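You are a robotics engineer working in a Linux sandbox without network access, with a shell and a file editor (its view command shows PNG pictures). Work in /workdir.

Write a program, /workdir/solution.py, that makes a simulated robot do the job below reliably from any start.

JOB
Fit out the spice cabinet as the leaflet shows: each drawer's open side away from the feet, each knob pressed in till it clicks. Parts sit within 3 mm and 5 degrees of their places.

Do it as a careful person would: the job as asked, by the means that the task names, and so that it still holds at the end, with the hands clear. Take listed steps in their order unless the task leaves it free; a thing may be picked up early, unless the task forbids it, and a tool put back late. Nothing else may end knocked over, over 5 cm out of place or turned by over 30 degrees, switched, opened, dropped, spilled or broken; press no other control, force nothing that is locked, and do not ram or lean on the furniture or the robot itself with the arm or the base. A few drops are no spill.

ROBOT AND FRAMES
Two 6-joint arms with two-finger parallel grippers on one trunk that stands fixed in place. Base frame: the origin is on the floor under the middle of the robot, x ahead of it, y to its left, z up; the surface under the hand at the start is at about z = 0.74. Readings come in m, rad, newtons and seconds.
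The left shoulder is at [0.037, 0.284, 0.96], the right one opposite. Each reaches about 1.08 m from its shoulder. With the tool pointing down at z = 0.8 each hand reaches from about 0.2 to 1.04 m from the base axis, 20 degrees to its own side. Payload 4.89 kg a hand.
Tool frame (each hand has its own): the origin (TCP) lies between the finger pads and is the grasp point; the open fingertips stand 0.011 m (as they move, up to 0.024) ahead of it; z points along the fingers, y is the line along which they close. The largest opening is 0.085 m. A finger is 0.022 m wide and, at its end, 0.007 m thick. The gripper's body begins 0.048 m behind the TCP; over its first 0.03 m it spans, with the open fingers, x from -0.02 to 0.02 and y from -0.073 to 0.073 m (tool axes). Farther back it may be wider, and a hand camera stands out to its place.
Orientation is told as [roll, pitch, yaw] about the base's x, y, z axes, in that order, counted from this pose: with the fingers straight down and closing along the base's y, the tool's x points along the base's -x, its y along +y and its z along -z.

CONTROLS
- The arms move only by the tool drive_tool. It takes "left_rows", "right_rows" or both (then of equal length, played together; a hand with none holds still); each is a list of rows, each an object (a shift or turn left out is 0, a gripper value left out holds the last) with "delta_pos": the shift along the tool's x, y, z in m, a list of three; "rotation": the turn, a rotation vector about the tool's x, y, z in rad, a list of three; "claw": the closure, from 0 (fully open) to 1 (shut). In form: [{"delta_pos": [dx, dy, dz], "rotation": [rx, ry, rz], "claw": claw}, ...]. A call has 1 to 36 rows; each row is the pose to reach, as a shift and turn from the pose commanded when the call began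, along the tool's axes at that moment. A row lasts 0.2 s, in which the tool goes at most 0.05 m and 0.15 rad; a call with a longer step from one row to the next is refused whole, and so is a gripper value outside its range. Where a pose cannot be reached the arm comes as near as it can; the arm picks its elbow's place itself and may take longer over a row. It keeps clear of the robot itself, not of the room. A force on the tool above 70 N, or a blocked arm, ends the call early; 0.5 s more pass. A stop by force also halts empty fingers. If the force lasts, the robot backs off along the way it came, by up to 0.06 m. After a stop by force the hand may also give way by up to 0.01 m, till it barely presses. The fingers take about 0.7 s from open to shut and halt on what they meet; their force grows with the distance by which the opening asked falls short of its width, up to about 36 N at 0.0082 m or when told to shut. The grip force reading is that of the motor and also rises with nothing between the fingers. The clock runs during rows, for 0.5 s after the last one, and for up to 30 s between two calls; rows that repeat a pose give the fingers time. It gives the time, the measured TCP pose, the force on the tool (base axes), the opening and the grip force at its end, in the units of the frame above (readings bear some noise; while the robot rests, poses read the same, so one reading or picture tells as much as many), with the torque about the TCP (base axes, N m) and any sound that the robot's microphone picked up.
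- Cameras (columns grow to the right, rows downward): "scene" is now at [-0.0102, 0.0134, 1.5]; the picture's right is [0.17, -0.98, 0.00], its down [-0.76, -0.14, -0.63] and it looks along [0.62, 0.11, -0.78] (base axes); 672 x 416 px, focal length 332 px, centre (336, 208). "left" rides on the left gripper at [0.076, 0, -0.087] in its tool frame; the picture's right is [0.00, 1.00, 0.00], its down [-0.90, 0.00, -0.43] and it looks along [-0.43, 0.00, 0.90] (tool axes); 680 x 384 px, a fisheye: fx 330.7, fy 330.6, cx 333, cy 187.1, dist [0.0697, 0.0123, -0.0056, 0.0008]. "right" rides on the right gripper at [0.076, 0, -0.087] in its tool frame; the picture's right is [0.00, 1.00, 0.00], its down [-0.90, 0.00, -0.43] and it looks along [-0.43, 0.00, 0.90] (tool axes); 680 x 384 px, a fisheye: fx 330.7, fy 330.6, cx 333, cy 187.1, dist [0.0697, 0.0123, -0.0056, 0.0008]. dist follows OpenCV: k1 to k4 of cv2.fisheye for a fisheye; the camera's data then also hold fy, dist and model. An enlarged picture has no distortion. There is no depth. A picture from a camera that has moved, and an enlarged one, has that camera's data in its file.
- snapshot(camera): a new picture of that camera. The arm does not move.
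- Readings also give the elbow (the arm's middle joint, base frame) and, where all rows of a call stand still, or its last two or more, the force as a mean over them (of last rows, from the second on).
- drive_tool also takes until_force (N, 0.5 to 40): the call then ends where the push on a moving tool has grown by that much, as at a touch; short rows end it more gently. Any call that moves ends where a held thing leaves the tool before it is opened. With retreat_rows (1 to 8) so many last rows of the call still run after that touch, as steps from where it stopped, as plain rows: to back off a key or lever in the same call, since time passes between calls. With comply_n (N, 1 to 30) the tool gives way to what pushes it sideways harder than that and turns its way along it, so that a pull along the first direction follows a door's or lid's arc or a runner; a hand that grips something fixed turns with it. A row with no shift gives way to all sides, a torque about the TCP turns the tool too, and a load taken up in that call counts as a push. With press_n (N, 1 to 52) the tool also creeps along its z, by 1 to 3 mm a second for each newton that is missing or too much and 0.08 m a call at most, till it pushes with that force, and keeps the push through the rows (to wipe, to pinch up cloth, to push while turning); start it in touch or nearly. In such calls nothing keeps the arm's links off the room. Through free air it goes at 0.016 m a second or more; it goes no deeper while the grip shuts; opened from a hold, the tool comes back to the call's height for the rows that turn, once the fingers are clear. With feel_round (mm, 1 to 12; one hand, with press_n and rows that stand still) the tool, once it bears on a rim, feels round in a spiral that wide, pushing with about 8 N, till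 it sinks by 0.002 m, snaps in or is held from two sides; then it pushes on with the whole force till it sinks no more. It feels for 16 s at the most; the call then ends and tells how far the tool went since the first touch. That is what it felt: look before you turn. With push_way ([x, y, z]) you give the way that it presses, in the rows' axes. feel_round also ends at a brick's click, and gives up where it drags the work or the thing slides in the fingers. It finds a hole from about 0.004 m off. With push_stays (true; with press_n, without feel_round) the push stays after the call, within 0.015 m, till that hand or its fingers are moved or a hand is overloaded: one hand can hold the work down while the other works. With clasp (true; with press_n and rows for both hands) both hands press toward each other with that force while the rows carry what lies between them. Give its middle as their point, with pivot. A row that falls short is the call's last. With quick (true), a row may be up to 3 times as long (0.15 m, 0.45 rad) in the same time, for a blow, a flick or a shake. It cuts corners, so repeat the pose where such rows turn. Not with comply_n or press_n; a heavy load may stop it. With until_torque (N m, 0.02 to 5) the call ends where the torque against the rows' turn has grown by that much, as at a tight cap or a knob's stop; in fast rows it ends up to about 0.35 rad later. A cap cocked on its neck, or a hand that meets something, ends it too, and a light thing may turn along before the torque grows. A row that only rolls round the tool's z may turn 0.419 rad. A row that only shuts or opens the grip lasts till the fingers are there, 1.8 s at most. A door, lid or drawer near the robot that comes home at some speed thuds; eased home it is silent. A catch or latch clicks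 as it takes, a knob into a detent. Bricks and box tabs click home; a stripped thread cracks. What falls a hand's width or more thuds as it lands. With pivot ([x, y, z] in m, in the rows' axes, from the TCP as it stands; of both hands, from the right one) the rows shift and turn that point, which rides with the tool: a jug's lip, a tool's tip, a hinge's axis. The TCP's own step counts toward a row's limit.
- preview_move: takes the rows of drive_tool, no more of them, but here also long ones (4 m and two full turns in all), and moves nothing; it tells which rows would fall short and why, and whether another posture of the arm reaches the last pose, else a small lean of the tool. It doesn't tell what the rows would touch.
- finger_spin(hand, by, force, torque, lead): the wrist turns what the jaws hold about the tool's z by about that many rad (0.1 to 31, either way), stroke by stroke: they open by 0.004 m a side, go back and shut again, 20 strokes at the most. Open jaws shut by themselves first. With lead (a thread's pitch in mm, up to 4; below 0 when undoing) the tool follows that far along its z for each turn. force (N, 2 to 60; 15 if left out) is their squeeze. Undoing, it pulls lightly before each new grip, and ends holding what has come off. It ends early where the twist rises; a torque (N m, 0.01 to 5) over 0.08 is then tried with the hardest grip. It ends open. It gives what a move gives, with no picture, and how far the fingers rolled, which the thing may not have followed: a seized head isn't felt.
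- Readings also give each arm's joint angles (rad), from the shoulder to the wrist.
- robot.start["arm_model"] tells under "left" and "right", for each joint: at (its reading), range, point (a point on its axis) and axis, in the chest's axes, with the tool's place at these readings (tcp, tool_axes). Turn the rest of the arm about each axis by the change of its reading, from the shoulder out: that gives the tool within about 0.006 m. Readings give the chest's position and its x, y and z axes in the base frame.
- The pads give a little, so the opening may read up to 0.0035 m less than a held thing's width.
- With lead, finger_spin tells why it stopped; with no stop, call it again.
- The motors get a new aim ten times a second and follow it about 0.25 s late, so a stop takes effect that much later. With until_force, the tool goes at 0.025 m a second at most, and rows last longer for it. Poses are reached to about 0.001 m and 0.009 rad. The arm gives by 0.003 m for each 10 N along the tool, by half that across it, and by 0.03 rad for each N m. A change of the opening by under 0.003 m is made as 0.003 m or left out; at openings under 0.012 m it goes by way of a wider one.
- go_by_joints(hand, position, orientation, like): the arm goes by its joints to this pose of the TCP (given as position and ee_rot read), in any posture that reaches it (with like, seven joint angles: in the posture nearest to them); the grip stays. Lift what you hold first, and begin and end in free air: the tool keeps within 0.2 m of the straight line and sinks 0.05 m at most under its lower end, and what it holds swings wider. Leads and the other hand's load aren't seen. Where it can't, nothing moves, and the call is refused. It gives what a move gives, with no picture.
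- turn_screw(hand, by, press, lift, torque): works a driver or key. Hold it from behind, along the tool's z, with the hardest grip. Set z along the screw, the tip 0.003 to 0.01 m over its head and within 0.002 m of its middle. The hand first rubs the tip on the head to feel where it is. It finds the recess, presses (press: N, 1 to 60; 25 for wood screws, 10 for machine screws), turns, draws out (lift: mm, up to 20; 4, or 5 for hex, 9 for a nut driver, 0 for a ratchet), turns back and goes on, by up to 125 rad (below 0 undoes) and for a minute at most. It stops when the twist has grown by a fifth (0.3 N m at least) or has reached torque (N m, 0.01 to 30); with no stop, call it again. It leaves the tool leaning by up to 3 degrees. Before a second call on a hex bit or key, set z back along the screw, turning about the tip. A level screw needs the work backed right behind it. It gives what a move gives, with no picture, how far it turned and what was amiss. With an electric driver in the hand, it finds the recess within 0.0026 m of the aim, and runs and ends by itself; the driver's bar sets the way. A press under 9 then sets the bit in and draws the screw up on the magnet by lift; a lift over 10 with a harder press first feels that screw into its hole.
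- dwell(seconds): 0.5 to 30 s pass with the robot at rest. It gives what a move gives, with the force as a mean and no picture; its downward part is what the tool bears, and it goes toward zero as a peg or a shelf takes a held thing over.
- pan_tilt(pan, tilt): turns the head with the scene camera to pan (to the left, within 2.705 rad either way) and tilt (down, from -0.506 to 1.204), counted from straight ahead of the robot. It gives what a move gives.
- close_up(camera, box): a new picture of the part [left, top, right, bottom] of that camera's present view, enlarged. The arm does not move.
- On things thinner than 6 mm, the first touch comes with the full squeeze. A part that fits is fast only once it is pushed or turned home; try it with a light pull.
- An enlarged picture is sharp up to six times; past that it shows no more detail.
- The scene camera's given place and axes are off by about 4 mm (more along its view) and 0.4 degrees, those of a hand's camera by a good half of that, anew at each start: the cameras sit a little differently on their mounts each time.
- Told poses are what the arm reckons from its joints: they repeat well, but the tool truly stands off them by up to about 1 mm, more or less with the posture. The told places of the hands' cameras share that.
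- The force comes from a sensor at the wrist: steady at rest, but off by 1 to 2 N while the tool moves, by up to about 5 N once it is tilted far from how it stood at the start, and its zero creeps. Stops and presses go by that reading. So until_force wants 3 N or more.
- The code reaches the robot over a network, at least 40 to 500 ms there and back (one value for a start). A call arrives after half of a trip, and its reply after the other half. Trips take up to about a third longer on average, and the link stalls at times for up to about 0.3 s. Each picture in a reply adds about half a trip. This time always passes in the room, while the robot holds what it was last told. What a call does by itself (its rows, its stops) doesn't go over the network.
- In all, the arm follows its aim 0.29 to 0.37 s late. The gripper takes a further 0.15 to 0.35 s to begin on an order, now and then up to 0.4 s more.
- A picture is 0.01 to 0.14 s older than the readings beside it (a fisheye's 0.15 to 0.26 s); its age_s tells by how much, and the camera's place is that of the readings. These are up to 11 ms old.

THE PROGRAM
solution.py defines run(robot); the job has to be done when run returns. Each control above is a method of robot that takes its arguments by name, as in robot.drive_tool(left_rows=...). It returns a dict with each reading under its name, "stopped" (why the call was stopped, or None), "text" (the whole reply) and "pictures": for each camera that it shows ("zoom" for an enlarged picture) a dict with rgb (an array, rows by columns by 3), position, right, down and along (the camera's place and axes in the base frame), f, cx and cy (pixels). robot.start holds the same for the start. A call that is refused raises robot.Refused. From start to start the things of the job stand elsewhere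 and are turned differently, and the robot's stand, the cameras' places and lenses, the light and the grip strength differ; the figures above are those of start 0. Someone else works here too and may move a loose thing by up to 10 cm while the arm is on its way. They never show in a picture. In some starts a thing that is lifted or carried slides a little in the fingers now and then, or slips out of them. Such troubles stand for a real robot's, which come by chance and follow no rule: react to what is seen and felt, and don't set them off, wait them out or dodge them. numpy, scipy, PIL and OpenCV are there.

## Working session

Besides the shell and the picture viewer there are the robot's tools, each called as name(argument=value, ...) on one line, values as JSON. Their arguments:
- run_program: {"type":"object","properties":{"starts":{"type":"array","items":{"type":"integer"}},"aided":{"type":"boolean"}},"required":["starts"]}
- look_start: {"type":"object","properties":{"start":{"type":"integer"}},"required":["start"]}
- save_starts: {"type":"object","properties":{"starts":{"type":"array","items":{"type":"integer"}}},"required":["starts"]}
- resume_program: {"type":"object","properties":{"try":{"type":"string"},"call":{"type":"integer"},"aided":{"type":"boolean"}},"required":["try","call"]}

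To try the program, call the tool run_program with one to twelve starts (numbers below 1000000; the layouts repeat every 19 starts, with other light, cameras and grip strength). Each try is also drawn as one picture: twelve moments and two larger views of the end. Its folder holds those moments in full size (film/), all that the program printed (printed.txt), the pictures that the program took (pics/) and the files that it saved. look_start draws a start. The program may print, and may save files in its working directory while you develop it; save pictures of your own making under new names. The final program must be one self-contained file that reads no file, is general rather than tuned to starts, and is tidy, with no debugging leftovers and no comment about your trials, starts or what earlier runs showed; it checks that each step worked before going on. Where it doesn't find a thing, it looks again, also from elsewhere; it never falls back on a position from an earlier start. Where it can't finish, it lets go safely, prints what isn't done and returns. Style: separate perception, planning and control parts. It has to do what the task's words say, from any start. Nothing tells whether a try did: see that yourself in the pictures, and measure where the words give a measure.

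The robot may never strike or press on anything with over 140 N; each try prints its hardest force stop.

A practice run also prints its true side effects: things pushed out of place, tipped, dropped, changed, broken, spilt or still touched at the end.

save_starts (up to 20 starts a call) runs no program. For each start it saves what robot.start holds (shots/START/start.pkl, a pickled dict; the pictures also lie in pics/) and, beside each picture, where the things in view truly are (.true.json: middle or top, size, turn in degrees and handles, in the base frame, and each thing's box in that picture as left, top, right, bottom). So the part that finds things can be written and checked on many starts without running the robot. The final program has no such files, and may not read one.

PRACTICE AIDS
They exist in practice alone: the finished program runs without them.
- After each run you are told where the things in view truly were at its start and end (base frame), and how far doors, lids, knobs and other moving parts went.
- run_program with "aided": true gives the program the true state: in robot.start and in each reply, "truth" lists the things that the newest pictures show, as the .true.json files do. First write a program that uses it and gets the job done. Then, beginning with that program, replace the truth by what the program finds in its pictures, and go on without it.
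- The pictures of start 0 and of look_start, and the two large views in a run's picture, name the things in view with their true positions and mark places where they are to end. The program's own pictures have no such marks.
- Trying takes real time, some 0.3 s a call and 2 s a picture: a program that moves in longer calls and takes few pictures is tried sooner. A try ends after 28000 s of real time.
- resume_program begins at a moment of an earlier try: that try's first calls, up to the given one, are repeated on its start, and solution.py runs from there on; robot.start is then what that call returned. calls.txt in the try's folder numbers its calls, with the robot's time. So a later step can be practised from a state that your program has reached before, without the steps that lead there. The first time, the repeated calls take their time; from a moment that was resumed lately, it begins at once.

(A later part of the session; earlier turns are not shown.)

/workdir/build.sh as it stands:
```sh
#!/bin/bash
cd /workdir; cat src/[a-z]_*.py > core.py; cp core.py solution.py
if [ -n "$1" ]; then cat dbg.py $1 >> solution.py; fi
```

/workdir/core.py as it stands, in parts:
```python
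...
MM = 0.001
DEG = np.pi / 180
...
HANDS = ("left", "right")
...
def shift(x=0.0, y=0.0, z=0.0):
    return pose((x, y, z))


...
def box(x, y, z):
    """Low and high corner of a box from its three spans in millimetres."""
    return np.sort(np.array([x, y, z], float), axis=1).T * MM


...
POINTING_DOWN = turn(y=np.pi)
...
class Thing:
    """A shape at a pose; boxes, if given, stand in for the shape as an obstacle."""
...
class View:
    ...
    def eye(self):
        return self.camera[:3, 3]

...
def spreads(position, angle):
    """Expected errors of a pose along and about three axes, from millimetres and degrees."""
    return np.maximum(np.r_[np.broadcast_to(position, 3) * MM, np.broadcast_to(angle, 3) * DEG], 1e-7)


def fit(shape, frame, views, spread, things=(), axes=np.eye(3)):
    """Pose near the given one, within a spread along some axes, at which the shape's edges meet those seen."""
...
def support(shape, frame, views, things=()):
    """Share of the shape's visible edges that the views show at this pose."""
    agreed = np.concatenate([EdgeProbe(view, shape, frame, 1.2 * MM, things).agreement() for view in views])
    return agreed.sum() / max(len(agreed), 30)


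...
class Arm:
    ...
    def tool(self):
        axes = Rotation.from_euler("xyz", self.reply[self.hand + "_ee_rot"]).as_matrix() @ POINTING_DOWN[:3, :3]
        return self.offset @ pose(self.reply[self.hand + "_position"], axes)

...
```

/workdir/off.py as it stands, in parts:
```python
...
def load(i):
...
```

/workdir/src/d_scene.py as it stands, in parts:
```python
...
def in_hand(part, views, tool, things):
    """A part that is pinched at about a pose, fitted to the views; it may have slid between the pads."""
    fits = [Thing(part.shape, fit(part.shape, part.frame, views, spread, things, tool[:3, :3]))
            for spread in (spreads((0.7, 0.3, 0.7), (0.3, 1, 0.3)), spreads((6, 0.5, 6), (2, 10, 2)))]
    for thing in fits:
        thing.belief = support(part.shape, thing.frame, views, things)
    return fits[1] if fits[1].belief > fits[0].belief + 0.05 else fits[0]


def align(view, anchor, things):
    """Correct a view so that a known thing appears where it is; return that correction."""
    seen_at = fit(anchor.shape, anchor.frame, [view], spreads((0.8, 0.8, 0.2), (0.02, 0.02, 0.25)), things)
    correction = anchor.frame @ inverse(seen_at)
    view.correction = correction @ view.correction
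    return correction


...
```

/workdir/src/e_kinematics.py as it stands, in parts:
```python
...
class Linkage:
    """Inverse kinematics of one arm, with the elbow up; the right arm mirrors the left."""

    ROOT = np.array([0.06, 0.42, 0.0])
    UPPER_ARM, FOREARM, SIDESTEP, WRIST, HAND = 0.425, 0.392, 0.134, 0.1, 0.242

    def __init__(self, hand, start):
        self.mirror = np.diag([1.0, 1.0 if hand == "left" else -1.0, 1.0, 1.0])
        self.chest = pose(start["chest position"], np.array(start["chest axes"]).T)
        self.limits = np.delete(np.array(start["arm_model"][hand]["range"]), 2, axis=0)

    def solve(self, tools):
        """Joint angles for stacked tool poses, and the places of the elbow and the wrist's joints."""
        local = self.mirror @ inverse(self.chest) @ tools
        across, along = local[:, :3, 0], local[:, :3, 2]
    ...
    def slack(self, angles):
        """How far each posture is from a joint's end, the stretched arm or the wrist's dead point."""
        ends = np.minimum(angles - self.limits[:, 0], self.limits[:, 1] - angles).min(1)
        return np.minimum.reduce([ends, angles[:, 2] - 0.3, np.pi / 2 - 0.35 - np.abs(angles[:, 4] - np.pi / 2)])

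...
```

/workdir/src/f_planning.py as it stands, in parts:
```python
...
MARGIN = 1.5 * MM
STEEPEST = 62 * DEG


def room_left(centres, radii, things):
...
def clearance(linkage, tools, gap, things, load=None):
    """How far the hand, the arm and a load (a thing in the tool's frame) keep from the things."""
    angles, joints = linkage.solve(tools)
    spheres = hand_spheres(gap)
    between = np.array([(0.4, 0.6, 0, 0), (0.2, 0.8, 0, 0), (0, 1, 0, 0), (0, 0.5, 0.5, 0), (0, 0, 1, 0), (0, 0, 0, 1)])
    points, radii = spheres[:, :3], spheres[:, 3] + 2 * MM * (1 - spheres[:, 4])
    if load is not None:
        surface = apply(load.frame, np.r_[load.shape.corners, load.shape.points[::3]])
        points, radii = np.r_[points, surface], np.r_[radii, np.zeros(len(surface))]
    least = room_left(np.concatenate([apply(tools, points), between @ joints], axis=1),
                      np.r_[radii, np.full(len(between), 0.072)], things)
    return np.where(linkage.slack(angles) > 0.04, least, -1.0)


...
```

View /workdir/start0/pics/000_scene.png

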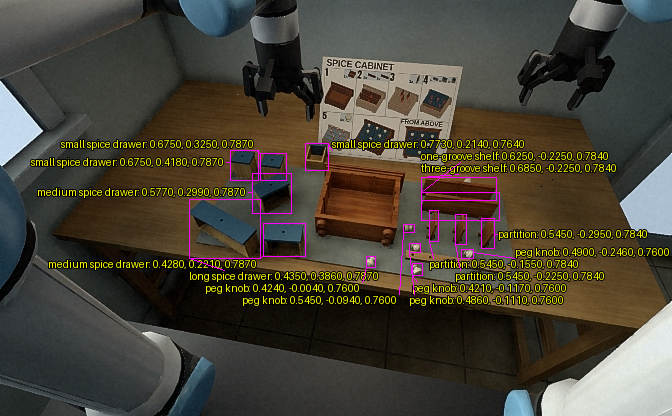

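```bash
cd /workdir && cat t_self2.py; grep -v "align\|filled\|glide f1" runs/012_start1/trace.txt | cut -c1-260 | head -120
```

```text
from lg import *
import re
D=pickle.load(open('runs/014_start1/prev.pkl','rb'))
st=pickle.load(open('runs/012_start1/state299.pkl','rb'))['start']
Ls={h:Linkage(h,st) for h in HANDS}
for X,Z in ((150,1080),(170,1080),(190,1050),(200,1020)):
  TR=[Thing(None,np.eye(4),np.array([box((-200,X),(-520,520),(0,Z))]))]; TR[0].shape=None
  miss=[];rej=0;tot=0
  for h,L,r in D:
    a,j=Ls[h].solve(L)
    f=re.search(r'\(row (\d+): ([^;]*);',r['text']); n=int(f.group(1))-1 if f else len(L)
    if f and 'joint' in f.group(2): f=None
    good=(clearance(Ls[h],L,0.085,TR)>0.0)&(a[:,0]<0.88)&(a[:,1]>-0.36)&(a[:,2]<2.58)
    if f and good[n]: miss.append((f.group(2)[-8:],np.round(a[n],2).tolist(),mm(j[n,3],0),mm(L[n,:3,3],0)))
    if not f and L[-1,0,3]>0.3: tot+=1; rej+=not good[-1]
  print(X,Z,len(miss),rej,tot,miss)
print(np.round(Ls['left'].solve((shift(.36,.58,1.12)@POINTING_DOWN)[None])[0],2))
[53]  update 50s gone [] new ['long drawer [391.0,367.0,788.0] tilt1.4 b0.95 ~long spice d e[-0.0,-0.9,1.4] tilt0 dyaw0.5', 'medium drawer [496.0,384.0,788.0] tilt0.4 b0.92 ~medium spice e[0.6,-0.3,0.7] tilt0 dyaw-179.9', 'medium drawer [532.0,275.0,789.0] til
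[53] bearings [530.5,99.4,825.5] ['[-0.4,0.1,0.1]', '[0.4,-0.1,-0.1]'] ['mat', 'leaflet', 'rack', 'holder', 'holder', 'holder', 'holder', 'holder']
[53] FILL one-groove shelf [502.5,99.5,790.5] cpu56
[57]  update 9s gone ['knob [369.0,4.0,758.0] tilt90.2 b0.28 ~peg knob e[2.5,-0.9,-2.4] tilt93 dyaw23.5', 'knob [364.0,-209.0,754.0] tilt17.5 b0.63 ~peg knob e[-2.9,-6.6,-6.1] tilt93 dyaw-8.4', 'knob [461.0,-360.0,749.0] tilt82.0 b0.75'] new ['knob [353.0,-211
[57]  refine True one-groove shelf [576.0,-176.0,784.0] tilt0.4 b0.94 ~one-groove s e[1.1,-0.8,-0.2] tilt0 dyaw-0.1
[57]  take right c0.0 w10 pick0(cam+0.0) place0 rel0.0
[62]    taken gap10.1 refit [-0.0,0.2,0.4][0.6,0.0,0.1] off [-0.3,0.0,0.1][0.0,-0.1,0.0]
[65]    in_hand [0.1,0.7,-0.3][-0.5,-0.9,0.2] one-groove shelf [503.0,100.0,872.0] tilt1.3 b0.94 ~one-groove s e[1.0,-0.2,0.2] tilt1 dyaw-0.4 ['0.89', '0.95']
[75]    feel True 8 ..-1>0.2,-0.2,-0.1 ..-1>0.5,-0.1,1.2 ..-1>1.0,-0.3,2.1 ..-1>0.6,-0.2,0.3 ..-1>0.2,-0.1,0.4 ..-1>0.1,-0.1,0.5
[80]    ! drive_tool stopped in row 7 (right hand): the force on the tool changed by as much as was asked; the commanded pose now l [] []
[81]    pressed -0.7
[83]    inspect one-groove shelf [502.0,99.0,791.0] tilt0.0 b1.00 ~one-groove s e[0.2,-1.3,0.8] tilt0 dyaw-0.0 [-0.2,-0.8,0.3][-0.0,-0.0,0.1]
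[83] FILL three-groove shelf [558.5,99.4,790.5] cpu67
[87]  update 19s gone ['knob [453.0,-364.0,754.0] tilt117.2 b0.69'] new ['partition [805.0,-124.0,783.0] tilt31.2 b0.92', 'knob [448.0,-364.0,754.0] tilt158.7 b0.81']
[87]  refine True three-groove shelf [636.0,-176.0,784.0] tilt0.5 b0.93 ~three-groove e[1.1,-0.9,0.2] tilt0 dyaw-0.1
[87]  take right c0.0 w10 pick1(cam+0.0) place0 rel0.0
[93]    taken gap10.1 refit [0.1,0.4,0.4][0.4,0.0,0.2] off [0.0,0.0,-0.6][0.0,-0.3,0.0]
[96]    in_hand [0.2,0.3,0.9][-0.1,-0.4,0.3] three-groove shelf [559.0,100.0,871.0] tilt0.6 b0.96 ~three-groove e[0.4,-0.3,0.6] tilt1 dyaw-0.6 ['0.94', '0.96']
[105]    feel True 8 ..-1>0.1,0.0,0.2 ..-1>0.0,0.2,0.1 ..-1>0.1,0.2,-0.0 ..-1>-0.0,0.2,-0.3 ..-1>-0.1,0.2,-0.3 ..-1>0.0,-0.0,-0.3
[110]    ! drive_tool stopped in row 7 (right hand): the force on the tool changed by as much as was asked; the commanded pose now l [] []
[111]    pressed -0.4
[113]    inspect three-groove shelf [559.0,99.0,791.0] tilt0.0 b1.00 ~three-groove e[0.5,-1.3,1.0] tilt0 dyaw0.1 [0.1,-0.7,0.6][-0.0,0.0,0.2]
[113] FILL partition [530.5,99.4,790.5] cpu87
[117]  update 3s gone ['knob [372.0,-157.0,759.0] tilt96.4 b0.78 ~peg knob e[0.3,-0.3,-0.5] tilt93 dyaw18.2', 'knob [355.0,-208.0,748.0] tilt69.8 b0.48 ~peg knob e[-11.9,-5.6,-11.7] tilt93 dyaw-30.1', 'knob [453.0,-364.0,754.0] tilt157.7 b0.45'] new ['knob [35
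[117]  refine True partition [495.0,-246.0,785.0] tilt1.1 b0.97 ~partition e[0.3,-1.0,1.4] tilt0 dyaw-180.0
[117]  take right c0.0 w6 pick1(cam-0.0) place0 rel0.0
[123]    taken gap6.1 refit [-0.1,0.5,0.3][0.0,0.0,-0.1] off [0.2,0.0,0.5][-0.0,0.0,-0.0]
[127]    in_hand [0.7,-0.6,-0.0][0.1,-0.2,0.0] partition [529.0,99.0,873.0] tilt0.1 b0.95 ~partition e[-0.5,-0.9,1.8] tilt1 dyaw179.8 ['0.96', '0.93']
[136]    feel True 8 ..-1>-0.3,-0.1,1.5 ..-1>0.1,-0.2,0.4 ..-1>0.0,-0.1,0.1 ..-1>0.0,-0.2,0.2 ..-1>0.1,-0.1,0.1 ..-1>0.0,-0.1,0.1
[137]    ! drive_tool stopped in row 17 (right hand): the force on the tool changed by as much as was asked; the commanded pose now  [] []
[141]    ! drive_tool stopped in row 7 (right hand): the force on the tool changed by as much as was asked; the commanded pose now l [] []
[142]    pressed -0.6
[144]    inspect partition [530.0,99.0,790.0] tilt0.0 b1.00 ~partition e[0.2,-0.7,0.5] tilt0 dyaw-0.2 [-0.3,-0.1,0.0][0.0,-0.0,-0.1]
[144] FILL partition [586.4,67.3,790.5] cpu92
[148]  update 3s gone ['knob [358.0,-210.0,750.0] tilt38.8 b0.61 ~peg knob e[-9.2,-7.6,-10.0] tilt93 dyaw-26.5', 'knob [365.0,-163.0,755.0] tilt45.7 b0.72 ~peg knob e[-6.9,-6.5,-4.8] tilt93 dyaw-20.4'] new ['knob [369.0,-157.0,756.0] tilt95.5 b0.88 ~peg knob e
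[148]  refine True partition [495.0,-176.0,785.0] tilt1.3 b0.93 ~partition e[0.5,-1.0,0.8] tilt0 dyaw1.1
[148]  take right c0.0 w6 pick1(cam-0.0) place0 rel0.0
[154]    taken gap6.1 refit [-0.3,0.4,0.3][0.1,-0.1,-0.9] off [0.1,0.0,0.4][0.0,0.2,0.0]
[157]    in_hand [0.3,-0.7,-0.5][0.2,-0.2,-0.0] partition [585.0,67.0,873.0] tilt0.1 b0.87 ~partition e[-0.6,-0.2,1.2] tilt2 dyaw-0.1 ['0.97', '0.78']
[167]    feel True 8 ..-1>0.0,0.6,0.3 ..-1>0.0,0.3,0.1 ..-1>0.1,0.2,0.2 ..-1>-0.1,0.3,0.2 ..-1>-0.1,0.2,-0.0 ..-1>-0.3,0.1,0.1
[168]    ! drive_tool stopped in row 17 (right hand): the force on the tool changed by as much as was asked; the commanded pose now  [] []
[172]    ! drive_tool stopped in row 7 (right hand): the force on the tool changed by as much as was asked; the commanded pose now l [] []
[173]    pressed -0.5
[175]    inspect partition [587.0,67.0,791.0] tilt0.0 b1.00 ~partition e[2.3,-0.6,0.6] tilt0 dyaw0.0 [0.9,0.1,0.1][-0.0,0.0,0.1]
[175] FILL partition [586.5,131.3,790.5] cpu96
[179]  update 1s gone ['knob [370.0,1.0,758.0] tilt137.9 b0.41 ~peg knob e[2.6,-3.8,-1.6] tilt93 dyaw-102.9'] new []
[179]  refine True partition [495.0,-106.0,785.0] tilt0.9 b0.97 ~partition e[0.4,-0.7,0.9] tilt0 dyaw-0.3
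[179]  take right c0.0 w6 pick1(cam-0.0) place0 rel0.0
[186]    taken gap6.1 refit [-0.3,0.2,0.2][0.1,-0.3,0.3] off [0.0,0.0,0.2][0.0,-0.1,0.0]
[189]    in_hand [0.5,-0.7,-0.4][0.1,0.2,0.0] partition [587.0,131.0,872.0] tilt0.4 b0.97 ~partition e[-0.8,-0.8,1.5] tilt1 dyaw-0.2 ['0.98', '0.97']
[198]    feel True 8 ..-1>0.2,-0.0,0.1 ..-1>0.2,-0.2,0.0 ..-1>0.3,-0.2,0.1 ..-1>0.4,-0.0,0.0 ..-1>0.3,-0.2,0.0 ..-1>0.3,-0.2,-0.2
[199]    ! drive_tool stopped in row 17 (right hand): the force on the tool changed by as much as was asked; the commanded pose now  [] []
[203]    ! drive_tool stopped in row 7 (right hand): the force on the tool changed by as much as was asked; the commanded pose now l [] []
[204]    pressed -0.5
[206]    inspect partition [587.0,132.0,791.0] tilt0.0 b1.00 ~partition e[1.2,-0.3,0.5] tilt0 dyaw-0.0 [0.7,0.4,0.1][-0.0,0.0,0.1]
[206] FILL long drawer [474.5,99.5,834.5] cpu98
[213]  update 0s gone [] new []
[213]  refine True long drawer [392.0,367.0,788.0] tilt0.2 b0.94 ~long spice d e[0.9,-0.7,0.8] tilt0 dyaw0.3 [0.51, -0.02]
[213]  take left c1.0 w51 pick0(cam-0.0) place0 rel8.0
[218]    taken gap50.8 refit [-0.3,0.0,0.0][-0.1,-0.2,0.1] off [0.0,0.0,0.0][0.0,-0.0,0.0]
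[221]    in_hand [0.2,0.7,-0.2][0.9,-0.1,-0.2] long drawer [476.0,99.0,877.0] tilt0.6 b0.98 ~long spice d e[0.1,-0.8,0.2] tilt0 dyaw0.0 ['0.98', '0.97']
[231]    feel True 8 ..-1>0.2,-0.1,0.0 ..-1>-0.0,-0.3,-0.1 ..-1>-0.0,-0.2,-0.0 ..-1>-0.1,-0.2,-0.0 ..-1>-0.2,-0.1,-0.0 ..-1>-0.1,-0.2,0.0
[236]    ! drive_tool stopped in row 9 (left hand): the force on the tool changed by as much as was asked; the commanded pose now li [] []
[237]    pressed -0.7
[239]    inspect long drawer [475.0,99.0,796.0] tilt0.0 b1.00 ~long spice d e[0.8,-0.1,0.8] tilt0 dyaw0.1 [0.3,-0.6,-0.2][-0.0,0.0,0.2]
[239] FILL small drawer [586.4,35.3,834.5] cpu100
[243]  update 0s gone [] new []
[243]  refine True small drawer [626.0,375.0,788.0] tilt0.2 b0.99 ~small spice  e[0.8,-0.2,0.5] tilt0 dyaw0.5 [0.75, -0.02]
[243]  take left c1.0 w60 pick0(cam+0.0) place0 rel8.0
[248]    taken gap60.9 refit [-0.6,-0.1,0.2][0.1,-0.1,-0.5] off [-0.1,0.0,0.1][0.0,0.3,0.0]
[252]    in_hand [0.1,0.1,-0.0][0.1,0.3,0.2] small drawer [586.0,35.0,876.0] tilt0.5 b0.99 ~small spice  e[0.2,-0.3,0.7] tilt0 dyaw-0.2 ['0.99', '0.99']
[262]    feel True 8 ..-1>0.1,-0.2,-0.1 ..-1>0.2,-0.0,-0.2 ..-1>0.2,0.4,0.1 ..-1>0.2,0.5,-0.3 ..-1>-0.2,0.3,0.0 ..-1>0.0,0.1,-0.2
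[267]    ! drive_tool stopped in row 9 (left hand): the force on the tool changed by as much as was asked; the commanded pose now li [] []
[268]    pressed -0.9
[270]    inspect small drawer [586.0,36.0,796.0] tilt0.0 b1.00 ~small spice  e[0.2,0.3,1.2] tilt0 dyaw-0.3 [-0.2,1.0,0.2][-0.0,-0.0,-0.2]
[270] FILL small drawer [586.6,163.3,834.5] cpu102
[274]  update 0s gone [] new []
[274]  refine True small drawer [625.0,467.0,788.0] tilt0.1 b1.00 ~small spice  e[0.3,-0.7,0.8] tilt0 dyaw-0.1 [0.78, -0.01]
[274]  take left c1.0 w60 pick0(cam+0.0) place0 rel8.0
[279]    taken gap60.9 refit [0.0,0.3,0.2][0.1,-0.0,0.0] off [0.2,0.0,0.5][0.0,-0.2,0.0]
[282]    in_hand [0.2,-0.1,-0.6][0.2,0.3,0.0] small drawer [587.0,163.0,876.0] tilt0.5 b0.97 ~small spice  e[0.3,-1.1,0.1] tilt0 dyaw-0.2 ['0.98', '0.95']
[291]    feel True 8 ..-1>0.1,0.0,0.2 ..-1>0.2,-0.0,0.0 ..-1>-0.4,-0.1,1.3 ..-1>-0.3,-0.1,0.1 ..-1>-0.2,0.0,0.1 ..-1>-0.2,-0.1,-0.0
[296]    ! drive_tool stopped in row 9 (left hand): the force on the tool changed by as much as was asked; the commanded pose now li [] []
[297]    pressed -0.5
[299]    inspect small drawer [586.0,163.0,796.0] tilt0.0 b1.00 ~small spice  e[0.1,0.1,1.1] tilt0 dyaw-0.1 [-0.5,-0.2,0.1][0.0,-0.0,-0.0]
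[299] FILL small drawer [586.5,99.3,834.5] cpu104
[306]  update 77s gone [] new ['three-groove shelf [781.0,40.0,842.0] tilt109.0 b0.71']
[306]  refine True small drawer [700.0,51.0,786.0] tilt13.7 b0.95 ~small spice  e[0.8,-0.7,1.3] tilt14 dyaw-1.0 [0.49, -0.05]
[306]  take right c2.6 w51 pick19(cam-0.3) place30 rel23.0
[311]    taken gap50.8 refit [-0.1,-0.2,-0.5][-0.4,0.1,-0.2] off [0.2,-0.0,0.2][-0.0,-0.0,-0.0]
[311] MISHAP in insert the right arm has no clear way
[311] Traceback (most recent call last):
  File "solution.py", line 1973, in run
    JOB[0]=Job(SPY[0]); main(JOB[0])
                        ~~~~^^^^^^^^
  File "solution.py", line 1978, in main
    def main(job): job.run()
                   ~~~~~~~^^
  File "solution.py", line 1883, in run
    if not self.fill(shape, carcass.frame @ place, carcass):
           ~~~~~~~~~^^^^^^^^^^^^^^^^^^^^^^^^^^^^^^^^^^^^^^^
  File "solution.py", line 1921, in g
    try: r=f(*a,**k)
           ~^^^^^^^^
  File "solution.py", line 1871, in fill
    self.insert(arm, self.take(arm, part, transfer), transfer, anchor)
    ~~~~~~~~~~~^^^^^^^^^^^^^^^^^^^^^^^^^^^^^^^^^^^^^^^^^^^^^^^^^^^^^^^
  File "solution.py", line 1921, in g
    try: r=f(*a,**k)
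           ~^^^^^^^^
  File "solution.py", line 1802, in insert
    arm.travel(tool_at(depth + self.HOVER), self.obstacles(), load)
    ~~~~~~~~~~^^^^^^^^^^^^^^^^^^^^^^^^^^^^^^^^^^^^^^^^^^^^^^^^^^^^^
  File "solution.py", line 1498, in travel
    raise Mishap(f"the {self.hand} arm has no clear way")
<run_path>.Mishap: the right arm has no clear way

[311] END cpu181
```

```bash
cd /workdir && grep -v "filled\|glide f1" runs/013_start1/trace.txt | cut -c1-400 | head -80; ls runs/013_start1 runs/013_start1/film; cat t_leaf.py | head -30
```

```text
[299] FILL small drawer [586.5,99.3,834.5] cpu0
[306]  update 13s 
      gone small drawer [700.0,50.0,786.0] tilt12.9 b0.84 ~small spice  e[1.3,-2.4,1.4] tilt14 dyaw-1.2 
      new small drawer [700.0,51.0,786.0] tilt13.8 b0.95 ~small spice  e[0.6,-0.8,0.9] tilt14 dyaw-1.2
[306]  refine True small drawer [700.0,51.0,786.0] tilt13.8 b0.95 ~small spice  e[0.6,-0.8,0.9] tilt14 dyaw-1.2 [0.5, -0.04]
[306]  take right c1.1 w51 pick14(cam+0.2) place0 rel17.0
[312]    taken gap50.8 refit [0.2,0.1,-0.1][-0.4,-0.0,-0.1] off [-0.0,0.0,-0.1][-0.0,0.2,0.0]
[315]    align right [-1.9,-0.2,0.1][0.0,0.0,0.2] sup0.67 n 20
[315]    align scene [0.1,-0.0,-0.0][-0.0,0.0,-0.0] sup0.88 n 96
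[315]    in_hand [1.1,-0.0,-1.2][0.1,0.4,-0.1] small drawer [584.0,99.0,878.0] tilt0.5 b0.86 ~small spice  e[-1.7,-0.3,0.7] tilt0 dyaw0.4 ['0.98', '0.76']
[328]    feel True 11 ..-1>-0.0,0.0,0.5 ..-1>-0.6,0.1,2.2 ..-1>-2.5,-0.5,4.9 +1..>-3.3,1.0,5.1 +1..>-6.5,0.3,3.9 -1.-1>-5.0,-0.9,6.8 -1.-1>-3.0,-0.3,5.7 -1..>-1.5,-0.1,0.6 ..-1>-0.8,-0.3,0.8
[334]    pressed -0.6
[336]    inspect small drawer [587.0,100.0,796.0] tilt0.0 b1.00 ~small spice  e[0.1,0.2,1.5] tilt0 dyaw0.1 [0.6,0.8,0.5][-0.0,0.0,0.2]
[336] FILL medium drawer [530.4,51.4,834.5] cpu15
[342]  update 6s
[342]  refine True medium drawer [531.0,275.0,788.0] tilt0.7 b0.89 ~medium spice e[0.1,-1.1,0.7] tilt0 dyaw-0.4 [0.71, -0.08]
[342]  take left c1.2 w51 pick1(cam-0.0) place0 rel23.0
[347]    taken gap50.8 refit [0.3,0.4,0.2][0.0,0.0,0.0] off [-0.4,0.0,-0.4][0.0,0.0,0.0]
[350]    align left [-0.5,-0.1,0.0][0.0,-0.0,0.0] sup0.97 n 36
[350]    align scene [-0.3,-0.1,0.0][0.0,-0.0,-0.0] sup0.93 n 149
[350]    in_hand [1.2,1.5,0.3][-0.3,-0.0,-0.1] medium drawer [533.0,52.0,875.0] tilt0.3 b0.98 ~medium spice e[-0.5,-0.5,0.2] tilt1 dyaw0.1 ['0.98', '0.99']
[360]    feel True 8 ..-1>0.1,-0.1,-0.1 ..-1>0.0,-0.2,-0.1 ..-1>0.2,-0.1,0.0 ..-1>-0.0,-0.1,-0.1 ..-1>0.1,-0.1,0.0 ..-1>-0.0,-0.0,0.1
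[366]    pressed -0.7
[368]    inspect medium drawer [530.0,52.0,797.0] tilt0.0 b1.00 ~medium spice e[0.4,0.5,1.8] tilt0 dyaw-0.3 [0.1,0.1,0.8][-0.0,-0.0,-0.2]
[368] FILL medium drawer [530.5,147.4,834.5] cpu22
[372]  update 1s
[372]  refine True medium drawer [495.0,383.0,788.0] tilt0.3 b0.95 ~medium spice e[0.4,-0.9,0.8] tilt0 dyaw-0.1 [0.5, -0.1]
[372]  take left c1.2 w51 pick0(cam-0.0) place0 rel23.0
[377]    taken gap50.8 refit [-0.1,0.5,0.2][-0.1,-0.0,-0.0] off [-0.3,0.0,-0.1][0.0,-0.3,0.0]
[380]    align left [-0.3,-0.5,0.0][0.0,-0.0,-0.0] sup0.96 n 83
[380]    align scene [-0.3,0.0,0.0][0.0,0.0,-0.1] sup0.98 n 91
[380]    in_hand [1.2,1.1,0.5][0.4,0.2,-0.2] medium drawer [531.0,149.0,877.0] tilt0.4 b0.95 ~medium spice e[0.2,-0.5,0.9] tilt0 dyaw-0.2 ['0.99', '0.92']
[389]    feel True 8 ..-1>-0.0,0.0,-0.1 ..-1>-0.1,-0.2,-0.1 ..-1>-0.1,-0.2,0.0 ..-1>-0.0,-0.1,0.0 ..-1>-0.1,-0.1,-0.1 ..-1>-0.1,-0.1,-0.2
[395]    pressed -0.7
[397]    inspect medium drawer [530.0,147.0,797.0] tilt0.0 b1.00 ~medium spice e[0.1,0.5,2.0] tilt0 dyaw-0.3 [-0.5,0.1,1.0][-0.0,-0.0,-0.2]
[397] FILL knob [586.2,36.3,834.7] cpu25
[402]  update 1s
[402]  refine True knob [411.0,-238.0,767.0] tilt1.1 b0.95 ~peg knob e[0.6,0.3,0.4] tilt0 dyaw22.2
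[402]  take right c0.0 w21 pick1(cam-0.0) place0 rel0.0
[408]    taken gap20.8 refit [-0.0,-0.2,-0.1][0.6,0.5,-0.0] off [0.2,0.0,0.4][0.0,0.2,0.0]
[412]    align right [-0.6,0.3,-0.0][-0.0,-0.0,-0.1] sup0.93 n 88
[412]    align scene [-0.5,0.5,-0.1][-0.0,0.0,-0.1] sup0.93 n 75
[412]    in_hand [0.6,-0.4,-1.8][0.1,0.5,-0.0] knob [586.0,35.0,863.0] tilt0.5 b0.85 ~peg knob e[-0.4,0.4,0.2] tilt3 dyaw20.9 ['0.79', '0.97']
[427]    feel True 13 ..-1>-0.0,0.0,0.4 ..-1>-0.2,-0.1,2.5 ..-1>-0.5,-0.3,4.8 +1..>-1.8,0.7,4.8 +1..>-2.0,-0.5,4.6 -1..>0.7,1.6,4.1 -1..>1.4,0.4,4.2 -1..>2.1,0.6,4.3 -1..>1.6,0.5,2.4 .+1.>0.6,-0.8,-0.1 ..-1>0.5,-0.7,0.2
[432]    ! drive_tool  ['heard: snap'] []
[432]    glide f35 left [0.5,0.3,11.5] F [-2.5 -2.6 24.6]
[433]    pressed -0.5
[435]    inspect knob [587.0,37.0,842.0] tilt0.0 b1.00 ~peg knob e[0.6,-0.0,0.9] tilt0 dyaw95.7 [0.4,0.7,0.2][-0.0,0.0,-0.0]
[435] FILL knob [586.1,163.1,834.6] cpu28
[439]  update 1s
[439]  refine True knob [462.0,-360.0,749.0] tilt74.6 b0.94
[439]  take right c2.3 w21 pick15(cam-0.3) place60 rel1.5
[444]    taken gap20.8 refit [-0.0,0.2,-0.2][-0.1,-0.2,-0.3] off [-0.4,0.0,0.1][-0.0,-0.3,0.0]
[449]    align right [-0.0,0.0,0.0][0.0,0.0,-0.0] sup0.00 n 0
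[449]    align scene [-0.0,0.0,0.0][0.0,0.0,-0.0] sup0.00 n 0
[449]    in_hand [-0.7,1.0,0.3][1.0,-2.7,1.9] knob [586.0,161.0,860.0] tilt3.6 b0.81 ['0.81', '0.00']
[452]    align right [0.1,-0.0,0.0][0.0,0.0,0.0] sup0.13 n 4
[452]    align scene [-0.0,0.0,0.0][0.0,0.0,-0.0] sup0.00 n 0
[452]    in_hand [0.0,-0.0,-0.2][-0.0,0.5,-0.0] knob [587.0,164.0,862.0] tilt0.7 b0.88 ['0.88', '0.00']
[461]    feel True 8 ..-1>-0.3,0.2,0.2 ..-1>-0.0,0.2,0.2 ..-1>-0.2,0.3,0.6 ..-1>-0.0,1.0,3.9 ..-1>0.4,0.6,4.7 +1..>-0.1,0.0,-0.1
[466]    ! drive_tool  ['heard: snap'] []
[466]    glide f35 left [0.4,0.3,11.6] F [-4.5 -3.9 24. ]
[467]    pressed -0.4
[469]    inspect knob [586.0,163.0,842.0] tilt0.0 b1.00 [0.4,-0.1,0.3][0.0,0.0,0.0]
[469] FILL knob [587.1,100.2,835.0] cpu31
[476]  update 1s
[476]  refine True knob [385.0,156.0,760.0] tilt93.7 b0.98 ~peg knob e[0.1,0.1,-0.2] tilt93 dyaw20.5
[476]  take left c2.8 w21 pick49(cam+0.8) place45 rel3.0
[481]    taken gap20.8 refit [0.2,0.5,-0.1][-1.0,0.5,-0.0] off [0.6,0.0,-0.2][0.0,0.2,0.0]
[485]    align left [1.5,0.3,0.2][-0.0,0.0,0.0] sup0.98 n 87
[485]    align scene [-0.0,0.0,0.0][0.0,0.0,-0.0] sup0.00 n 20
[485]    in_hand [-1.9,-0.2,-0.9][-2.8,0.9,3.0] knob [589.0,101.0,864.0] tilt4.3 b0.82 ~peg knob e[2.3,1.3,0.6] tilt4 dyaw85.3 ['0.86', '0.00']
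[488]    align left [1.8,0.6,0.3][-0.0,0.0,0.0] sup0.98 n 89
[488]    align scene [-0.0,0.0,0.0][0.0,0.0,-0.0] sup0.00 n 8
[488]    in_hand [0.5,-0.5,0.2][0.0,-0.0,-0.0] knob [588.0,100.0,862.0] tilt0.1 b0.91 ~peg knob e[2.7,1.2,0.1] tilt1 dyaw85.6 ['0.91', '0.00']
[522]    feel True 32 ..-1>0.2,-0.2,0.0 ..-1>0.1,-0.1,-0.2 ..-1>0.4,0.2,2.1 ..-1>0.1,0.7,4.9 +1..>-1.9,0.6,5.3 +1..>-2.3,0.2,5.0 -1..>0.6,-1.3,4.8 -1..>2.0,-0.5,5.1 -1..>2.2,0.7,5.2 -1..>2.7,-0.3,5.3 .+1.>1.9,-1.6,5.4 +1..>-1.2,0.3,5.5 +1..>-1.6,0.4,5.3 +1..>-2.2,-0.0,5.3 +1..>-2.4,-0.0,5.2 .-1.>-1.7,-0.2,5.1 .-1.>-0.8,2.1,4.9 -1..>1.4,1.1,4.7 -1..>2.3,0.9,4.6 -1..>2.4,0.5,4.8 -1..>2.3,0.0,4.9 .-1
[527]    ! drive_tool  ['heard: snap'] []
[527]    glide f35 left [1.1,-0.3,10.7] F [-2.4  3.2 23.6]
[528]    pressed -1.3
[530]    inspect knob [587.0,100.0,842.0] tilt0.0 b1.00 ~peg knob e[0.6,-0.4,0.7] tilt0 dyaw39.1 [-0.5,-0.5,-0.2][0.0,-0.0,0.0]
runs/013_start1:
calls.txt
film
film.png
log.pkl
pics
printed.txt
solution.py
state336.pkl
state368.pkl
state397.pkl
state435.pkl
state469.pkl
state530.pkl
trace.txt

runs/013_start1/film:
00_0s.png
01_35s.png
02_69s.png
03_107s.png
04_176s.png
05_268s.png
06_332s.png
07_461s.png
08_570s.png
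09_789s.png
10_926s.png
11_1049s.png
from off import *
ims=[]
for i in (2,7,9,14):
    V,M,tr,C0,C,_=load(i)
    n=15000
    fr=guesses(LEAFLET,np.zeros(3),0,n,[np.eye(4)])
    fr=np.array([C@shift(x,y,-0.085)@turn(z=a)@turn(y=-LEAFLET_SLOPE)@shift(0.1485) for x,y,a in RANDOM.uniform((0.12,-0.4,-0.5),(0.5,0.4,0.5),(n,3))])
    F=find_slab(LEAFLET,V[0],fr)
    Vs=[V[0],V[1]]+[v for v in V if v.tag!='table' and v.hand!='scene']
    res=[]
    for H in (290,297,305,315,325,335):
        for W in (400,410,420,430,440):
            S=make_slab('l',WHITE,(H,W,1),25)
            G=fit(S,F@shift((H-297)*MM/2),Vs[:2],spreads((6,6,3),(0.5,3,2)))
            G=fit(S,G,Vs,spreads(2,0.7),search=False)
            res.append((support(S,G,Vs),H,W,G))
    res.sort(key=lambda r:-r[0])
    for s,H,W,G in res[:3]:
        foot=apply(inverse(C)@G,[-H*MM/2,0,0]); print(i,round(s,2),H,W,np.round(foot*1000,1),round(tilt(G)/DEG,1),round(heading(G)/DEG,1))
    ims.append(draw(V[0],[Thing(LEAFLET,F)],draw(V[0],[Thing(make_slab('l',WHITE,(res[0][1],res[0][2],1),25),res[0][3])],col=(0,0,255)))[0:230,200:500])
cv2.imwrite('tmp/m.png',mont(ims,4,1.1))
```

```bash
cd /workdir && export OMP_NUM_THREADS=1 && python - <<'E'
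import re
def sub(f,a,b,n=1):
    s=open(f).read(); assert s.count(a)>=1,(f,a); open(f,'w').write(s.replace(a,b) if n==0 else s.replace(a,b,n))
# self limits
sub('src/e_kinematics.py','''        self.limits = np.delete(np.array(start["arm_model"][hand]["range"]), 2, axis=0)
''','''        self.limits = np.delete(np.array(start["arm_model"][hand]["range"]), 2, axis=0)
        self.limits[:3] = np.clip(self.limits[:3], *self.CLEAR_OF_ITSELF)
''')
sub('src/e_kinematics.py','''0.134, 0.1, 0.242
''','''0.134, 0.1, 0.242
    CLEAR_OF_ITSELF = np.array([(-np.pi, -0.4, 0), (0.92, np.pi, 2.62)])[..., None]
''')
sub('src/f_planning.py','''STEEPEST = 62 * DEG
''','''STEEPEST = 62 * DEG
TRUNK = Thing(None, np.eye(4), np.array([box((-200, 200), (-520, 520), (0, 1020))]))
''')
sub('src/f_planning.py','''np.r_[radii, np.full(len(between), 0.072)], things)''','''np.r_[radii, np.full(len(between), 0.072)], things + [TRUNK])''')
sub('src/d_scene.py','''    fits = [Thing(part.shape, fit(part.shape, part.frame, views, spread, things, tool[:3, :3]))
            for spread in (spreads((0.7, 0.3, 0.7), (0.3, 1, 0.3)), spreads((6, 0.5, 6), (2, 10, 2)))]
    for thing in fits:
        thing.belief = support(part.shape, thing.frame, views, things)
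    return fits[1] if fits[1].belief > fits[0].belief + 0.05 else fits[0]
''','''    shape, play = part.shape, 0.7 * MM / part.shape.radius / DEG
    firm, slid = (fit(shape, part.frame, views, spread, things, tool[:3, :3]) for spread in (
        spreads((0.7, 0.3, 0.7), (play, 0.7 + play, play)), spreads((6, 0.5, 6), (4 * play, 8 + 3 * play, 4 * play))))
    has_slid = support(shape, slid, views, things) > support(shape, firm, views, things) + 0.05
    found = Thing(shape, slid if has_slid else firm)
    found.belief = support(shape, found.frame, views[:1], things)
    return found
''')
sub('src/d_scene.py','spreads((0.8, 0.8, 0.2), (0.02, 0.02, 0.25))','spreads((0.8, 0.8, 0.6), (0.02, 0.02, 0.25))')
E
./build.sh; python - <<'E'
from lg import *
st=pickle.load(open('runs/012_start1/state299.pkl','rb'))['start']
L=Linkage('left',st); print(L.limits); print(Linkage('right',st).limits)
for p in ((.36,.58,1.12),(.42,.58,1.12),(.45,.6,1.12),(.45,.62,1.1),(.48,.62,1.12),(.5,.65,1.12)):
    T=(shift(*p)@POINTING_DOWN)[None]; a=L.solve(T)[0]; print(p,np.round(a,2),L.slack(a),clearance(L,T,0.085,[]))
for i in range(19):
    s=pickle.load(open(f'shots/{i}/start.pkl','rb'))
    print(i,[ (np.round(s[h+'_position'],2).tolist(), np.round(s[h+'_joint angles'][:4],2).tolist()) for h in HANDS],np.round(s['chest position'],3))
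E
```

```text
[[-2.96706  0.92   ]
 [-0.4      1.95477]
 [ 0.03491  2.62   ]
 [-1.15192  4.76475]
 [-2.96706  2.96706]
 [-3.05433  3.05433]]
[[-2.96706  0.92   ]
 [-0.4      1.95477]
 [ 0.03491  2.62   ]
 [-1.15192  4.76475]
 [-2.96706  2.96706]
 [-3.05433  3.05433]]
(0.36, 0.58, 1.12) [[-0.89 -0.44  1.96  1.53  1.57 -0.89]] [-0.03531758] [-1.]
(0.42, 0.58, 1.12) [[-0.77 -0.29  1.87  1.58  1.57 -0.77]] [0.10996955] [0.04]
(0.45, 0.6, 1.12) [[-0.75 -0.2   1.81  1.61  1.57 -0.75]] [0.20184166] [0.04]
(0.45, 0.62, 1.1) [[-0.78 -0.17  1.84  1.66  1.57 -0.78]] [0.22734857] [0.04]
(0.48, 0.62, 1.12) [[-0.74 -0.11  1.73  1.62  1.57 -0.74]] [0.29147482] [0.04]
(0.5, 0.65, 1.12) [[-0.75 -0.03  1.66  1.63  1.57 -0.75]] [0.36866219] [0.04]
0 [([0.52, 0.21, 1.11], [0.17, 0.0, 0.0, 1.65]), ([0.64, -0.31, 1.12], [-0.04, 0.19, 0.0, 1.42])] [-0.   -0.    0.96]
1 [([0.58, 0.23, 1.02], [0.1, 0.15, 0.0, 1.74]), ([0.68, -0.24, 1.03], [0.08, 0.36, 0.0, 1.43])] [0.   0.   0.96]
2 [([0.57, 0.22, 1.12], [0.12, 0.09, 0.0, 1.53]), ([0.59, -0.35, 1.11], [-0.13, 0.06, 0.0, 1.61])] [-0.    0.    0.96]
3 [([0.63, 0.18, 1.06], [0.19, 0.28, 0.0, 1.45]), ([0.68, -0.35, 1.06], [-0.11, 0.3, 0.0, 1.43])] [0.   0.   0.96]
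4 [([0.55, 0.1, 1.09], [0.34, 0.19, 0.0, 1.5]), ([0.51, -0.32, 1.02], [-0.08, -0.07, 0.0, 1.95])] [0.   0.   0.96]
5 [([0.55, 0.13, 1.1], [0.3, 0.14, 0.0, 1.52]), ([0.64, -0.43, 1.06], [-0.24, 0.19, 0.0, 1.58])] [-0.    0.    0.96]
6 [([0.53, 0.17, 1.08], [0.23, 0.07, 0.0, 1.66]), ([0.51, -0.36, 1.07], [-0.17, -0.12, 0.0, 1.88])] [-0.    0.    0.96]
7 [([0.53, 0.19, 1.03], [0.2, 0.06, 0.0, 1.79]), ([0.64, -0.32, 1.12], [-0.06, 0.18, 0.0, 1.43])] [0.   0.   0.96]
8 [([0.53, 0.19, 1.02], [0.19, 0.07, 0.0, 1.83]), ([0.5, -0.26, 1.12], [0.07, -0.1, 0.0, 1.72])] [ 0.   -0.    0.96]
9 [([0.61, 0.45, 1.02], [-0.29, 0.14, 0.0, 1.73]), ([0.54, -0.14, 1.05], [0.28, 0.14, 0.0, 1.68])] [ 0.   -0.    0.96]
10 [([0.55, 0.11, 1.06], [0.32, 0.18, 0.0, 1.59]), ([0.54, -0.32, 1.07], [-0.07, -0.04, 0.0, 1.8])] [-0.   -0.    0.96]
11 [([0.55, 0.13, 1.03], [0.3, 0.18, 0.0, 1.67]), ([0.53, -0.29, 1.04], [-0.01, -0.02, 0.0, 1.86])] [ 0.   -0.    0.96]
12 [([0.51, 0.23, 1.08], [0.12, -0.04, 0.0, 1.77]), ([0.57, -0.32, 1.04], [-0.06, 0.06, 0.0, 1.78])] [-0.    0.    0.96]
13 [([0.55, 0.26, 1.04], [0.06, 0.04, 0.0, 1.79]), ([0.55, -0.12, 1.03], [0.32, 0.19, 0.0, 1.65])] [-0.    0.    0.96]
14 [([0.52, 0.21, 1.02], [0.16, 0.03, 0.0, 1.86]), ([0.66, -0.29, 1.08], [0.0, 0.26, 0.0, 1.42])] [-0.    0.    0.96]
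15 [([0.65, 0.2, 1.02], [0.14, 0.34, 0.0, 1.48]), ([0.52, -0.2, 1.05], [0.17, 0.03, 0.0, 1.78])] [0.   0.   0.96]
16 [([0.55, 0.11, 1.07], [0.34, 0.19, 0.0, 1.55]), ([0.51, -0.39, 1.07], [-0.24, -0.13, 0.0, 1.89])] [0.   0.   0.96]
17 [([0.6, 0.19, 1.07], [0.18, 0.2, 0.0, 1.52]), ([0.64, -0.41, 1.08], [-0.22, 0.18, 0.0, 1.54])] [0.   0.   0.96]
18 [([0.56, 0.29, 1.07], [-0.01, 0.02, 0.0, 1.74]), ([0.64, -0.31, 1.1], [-0.04, 0.2, 0.0, 1.46])] [0.   0.   0.96]
```

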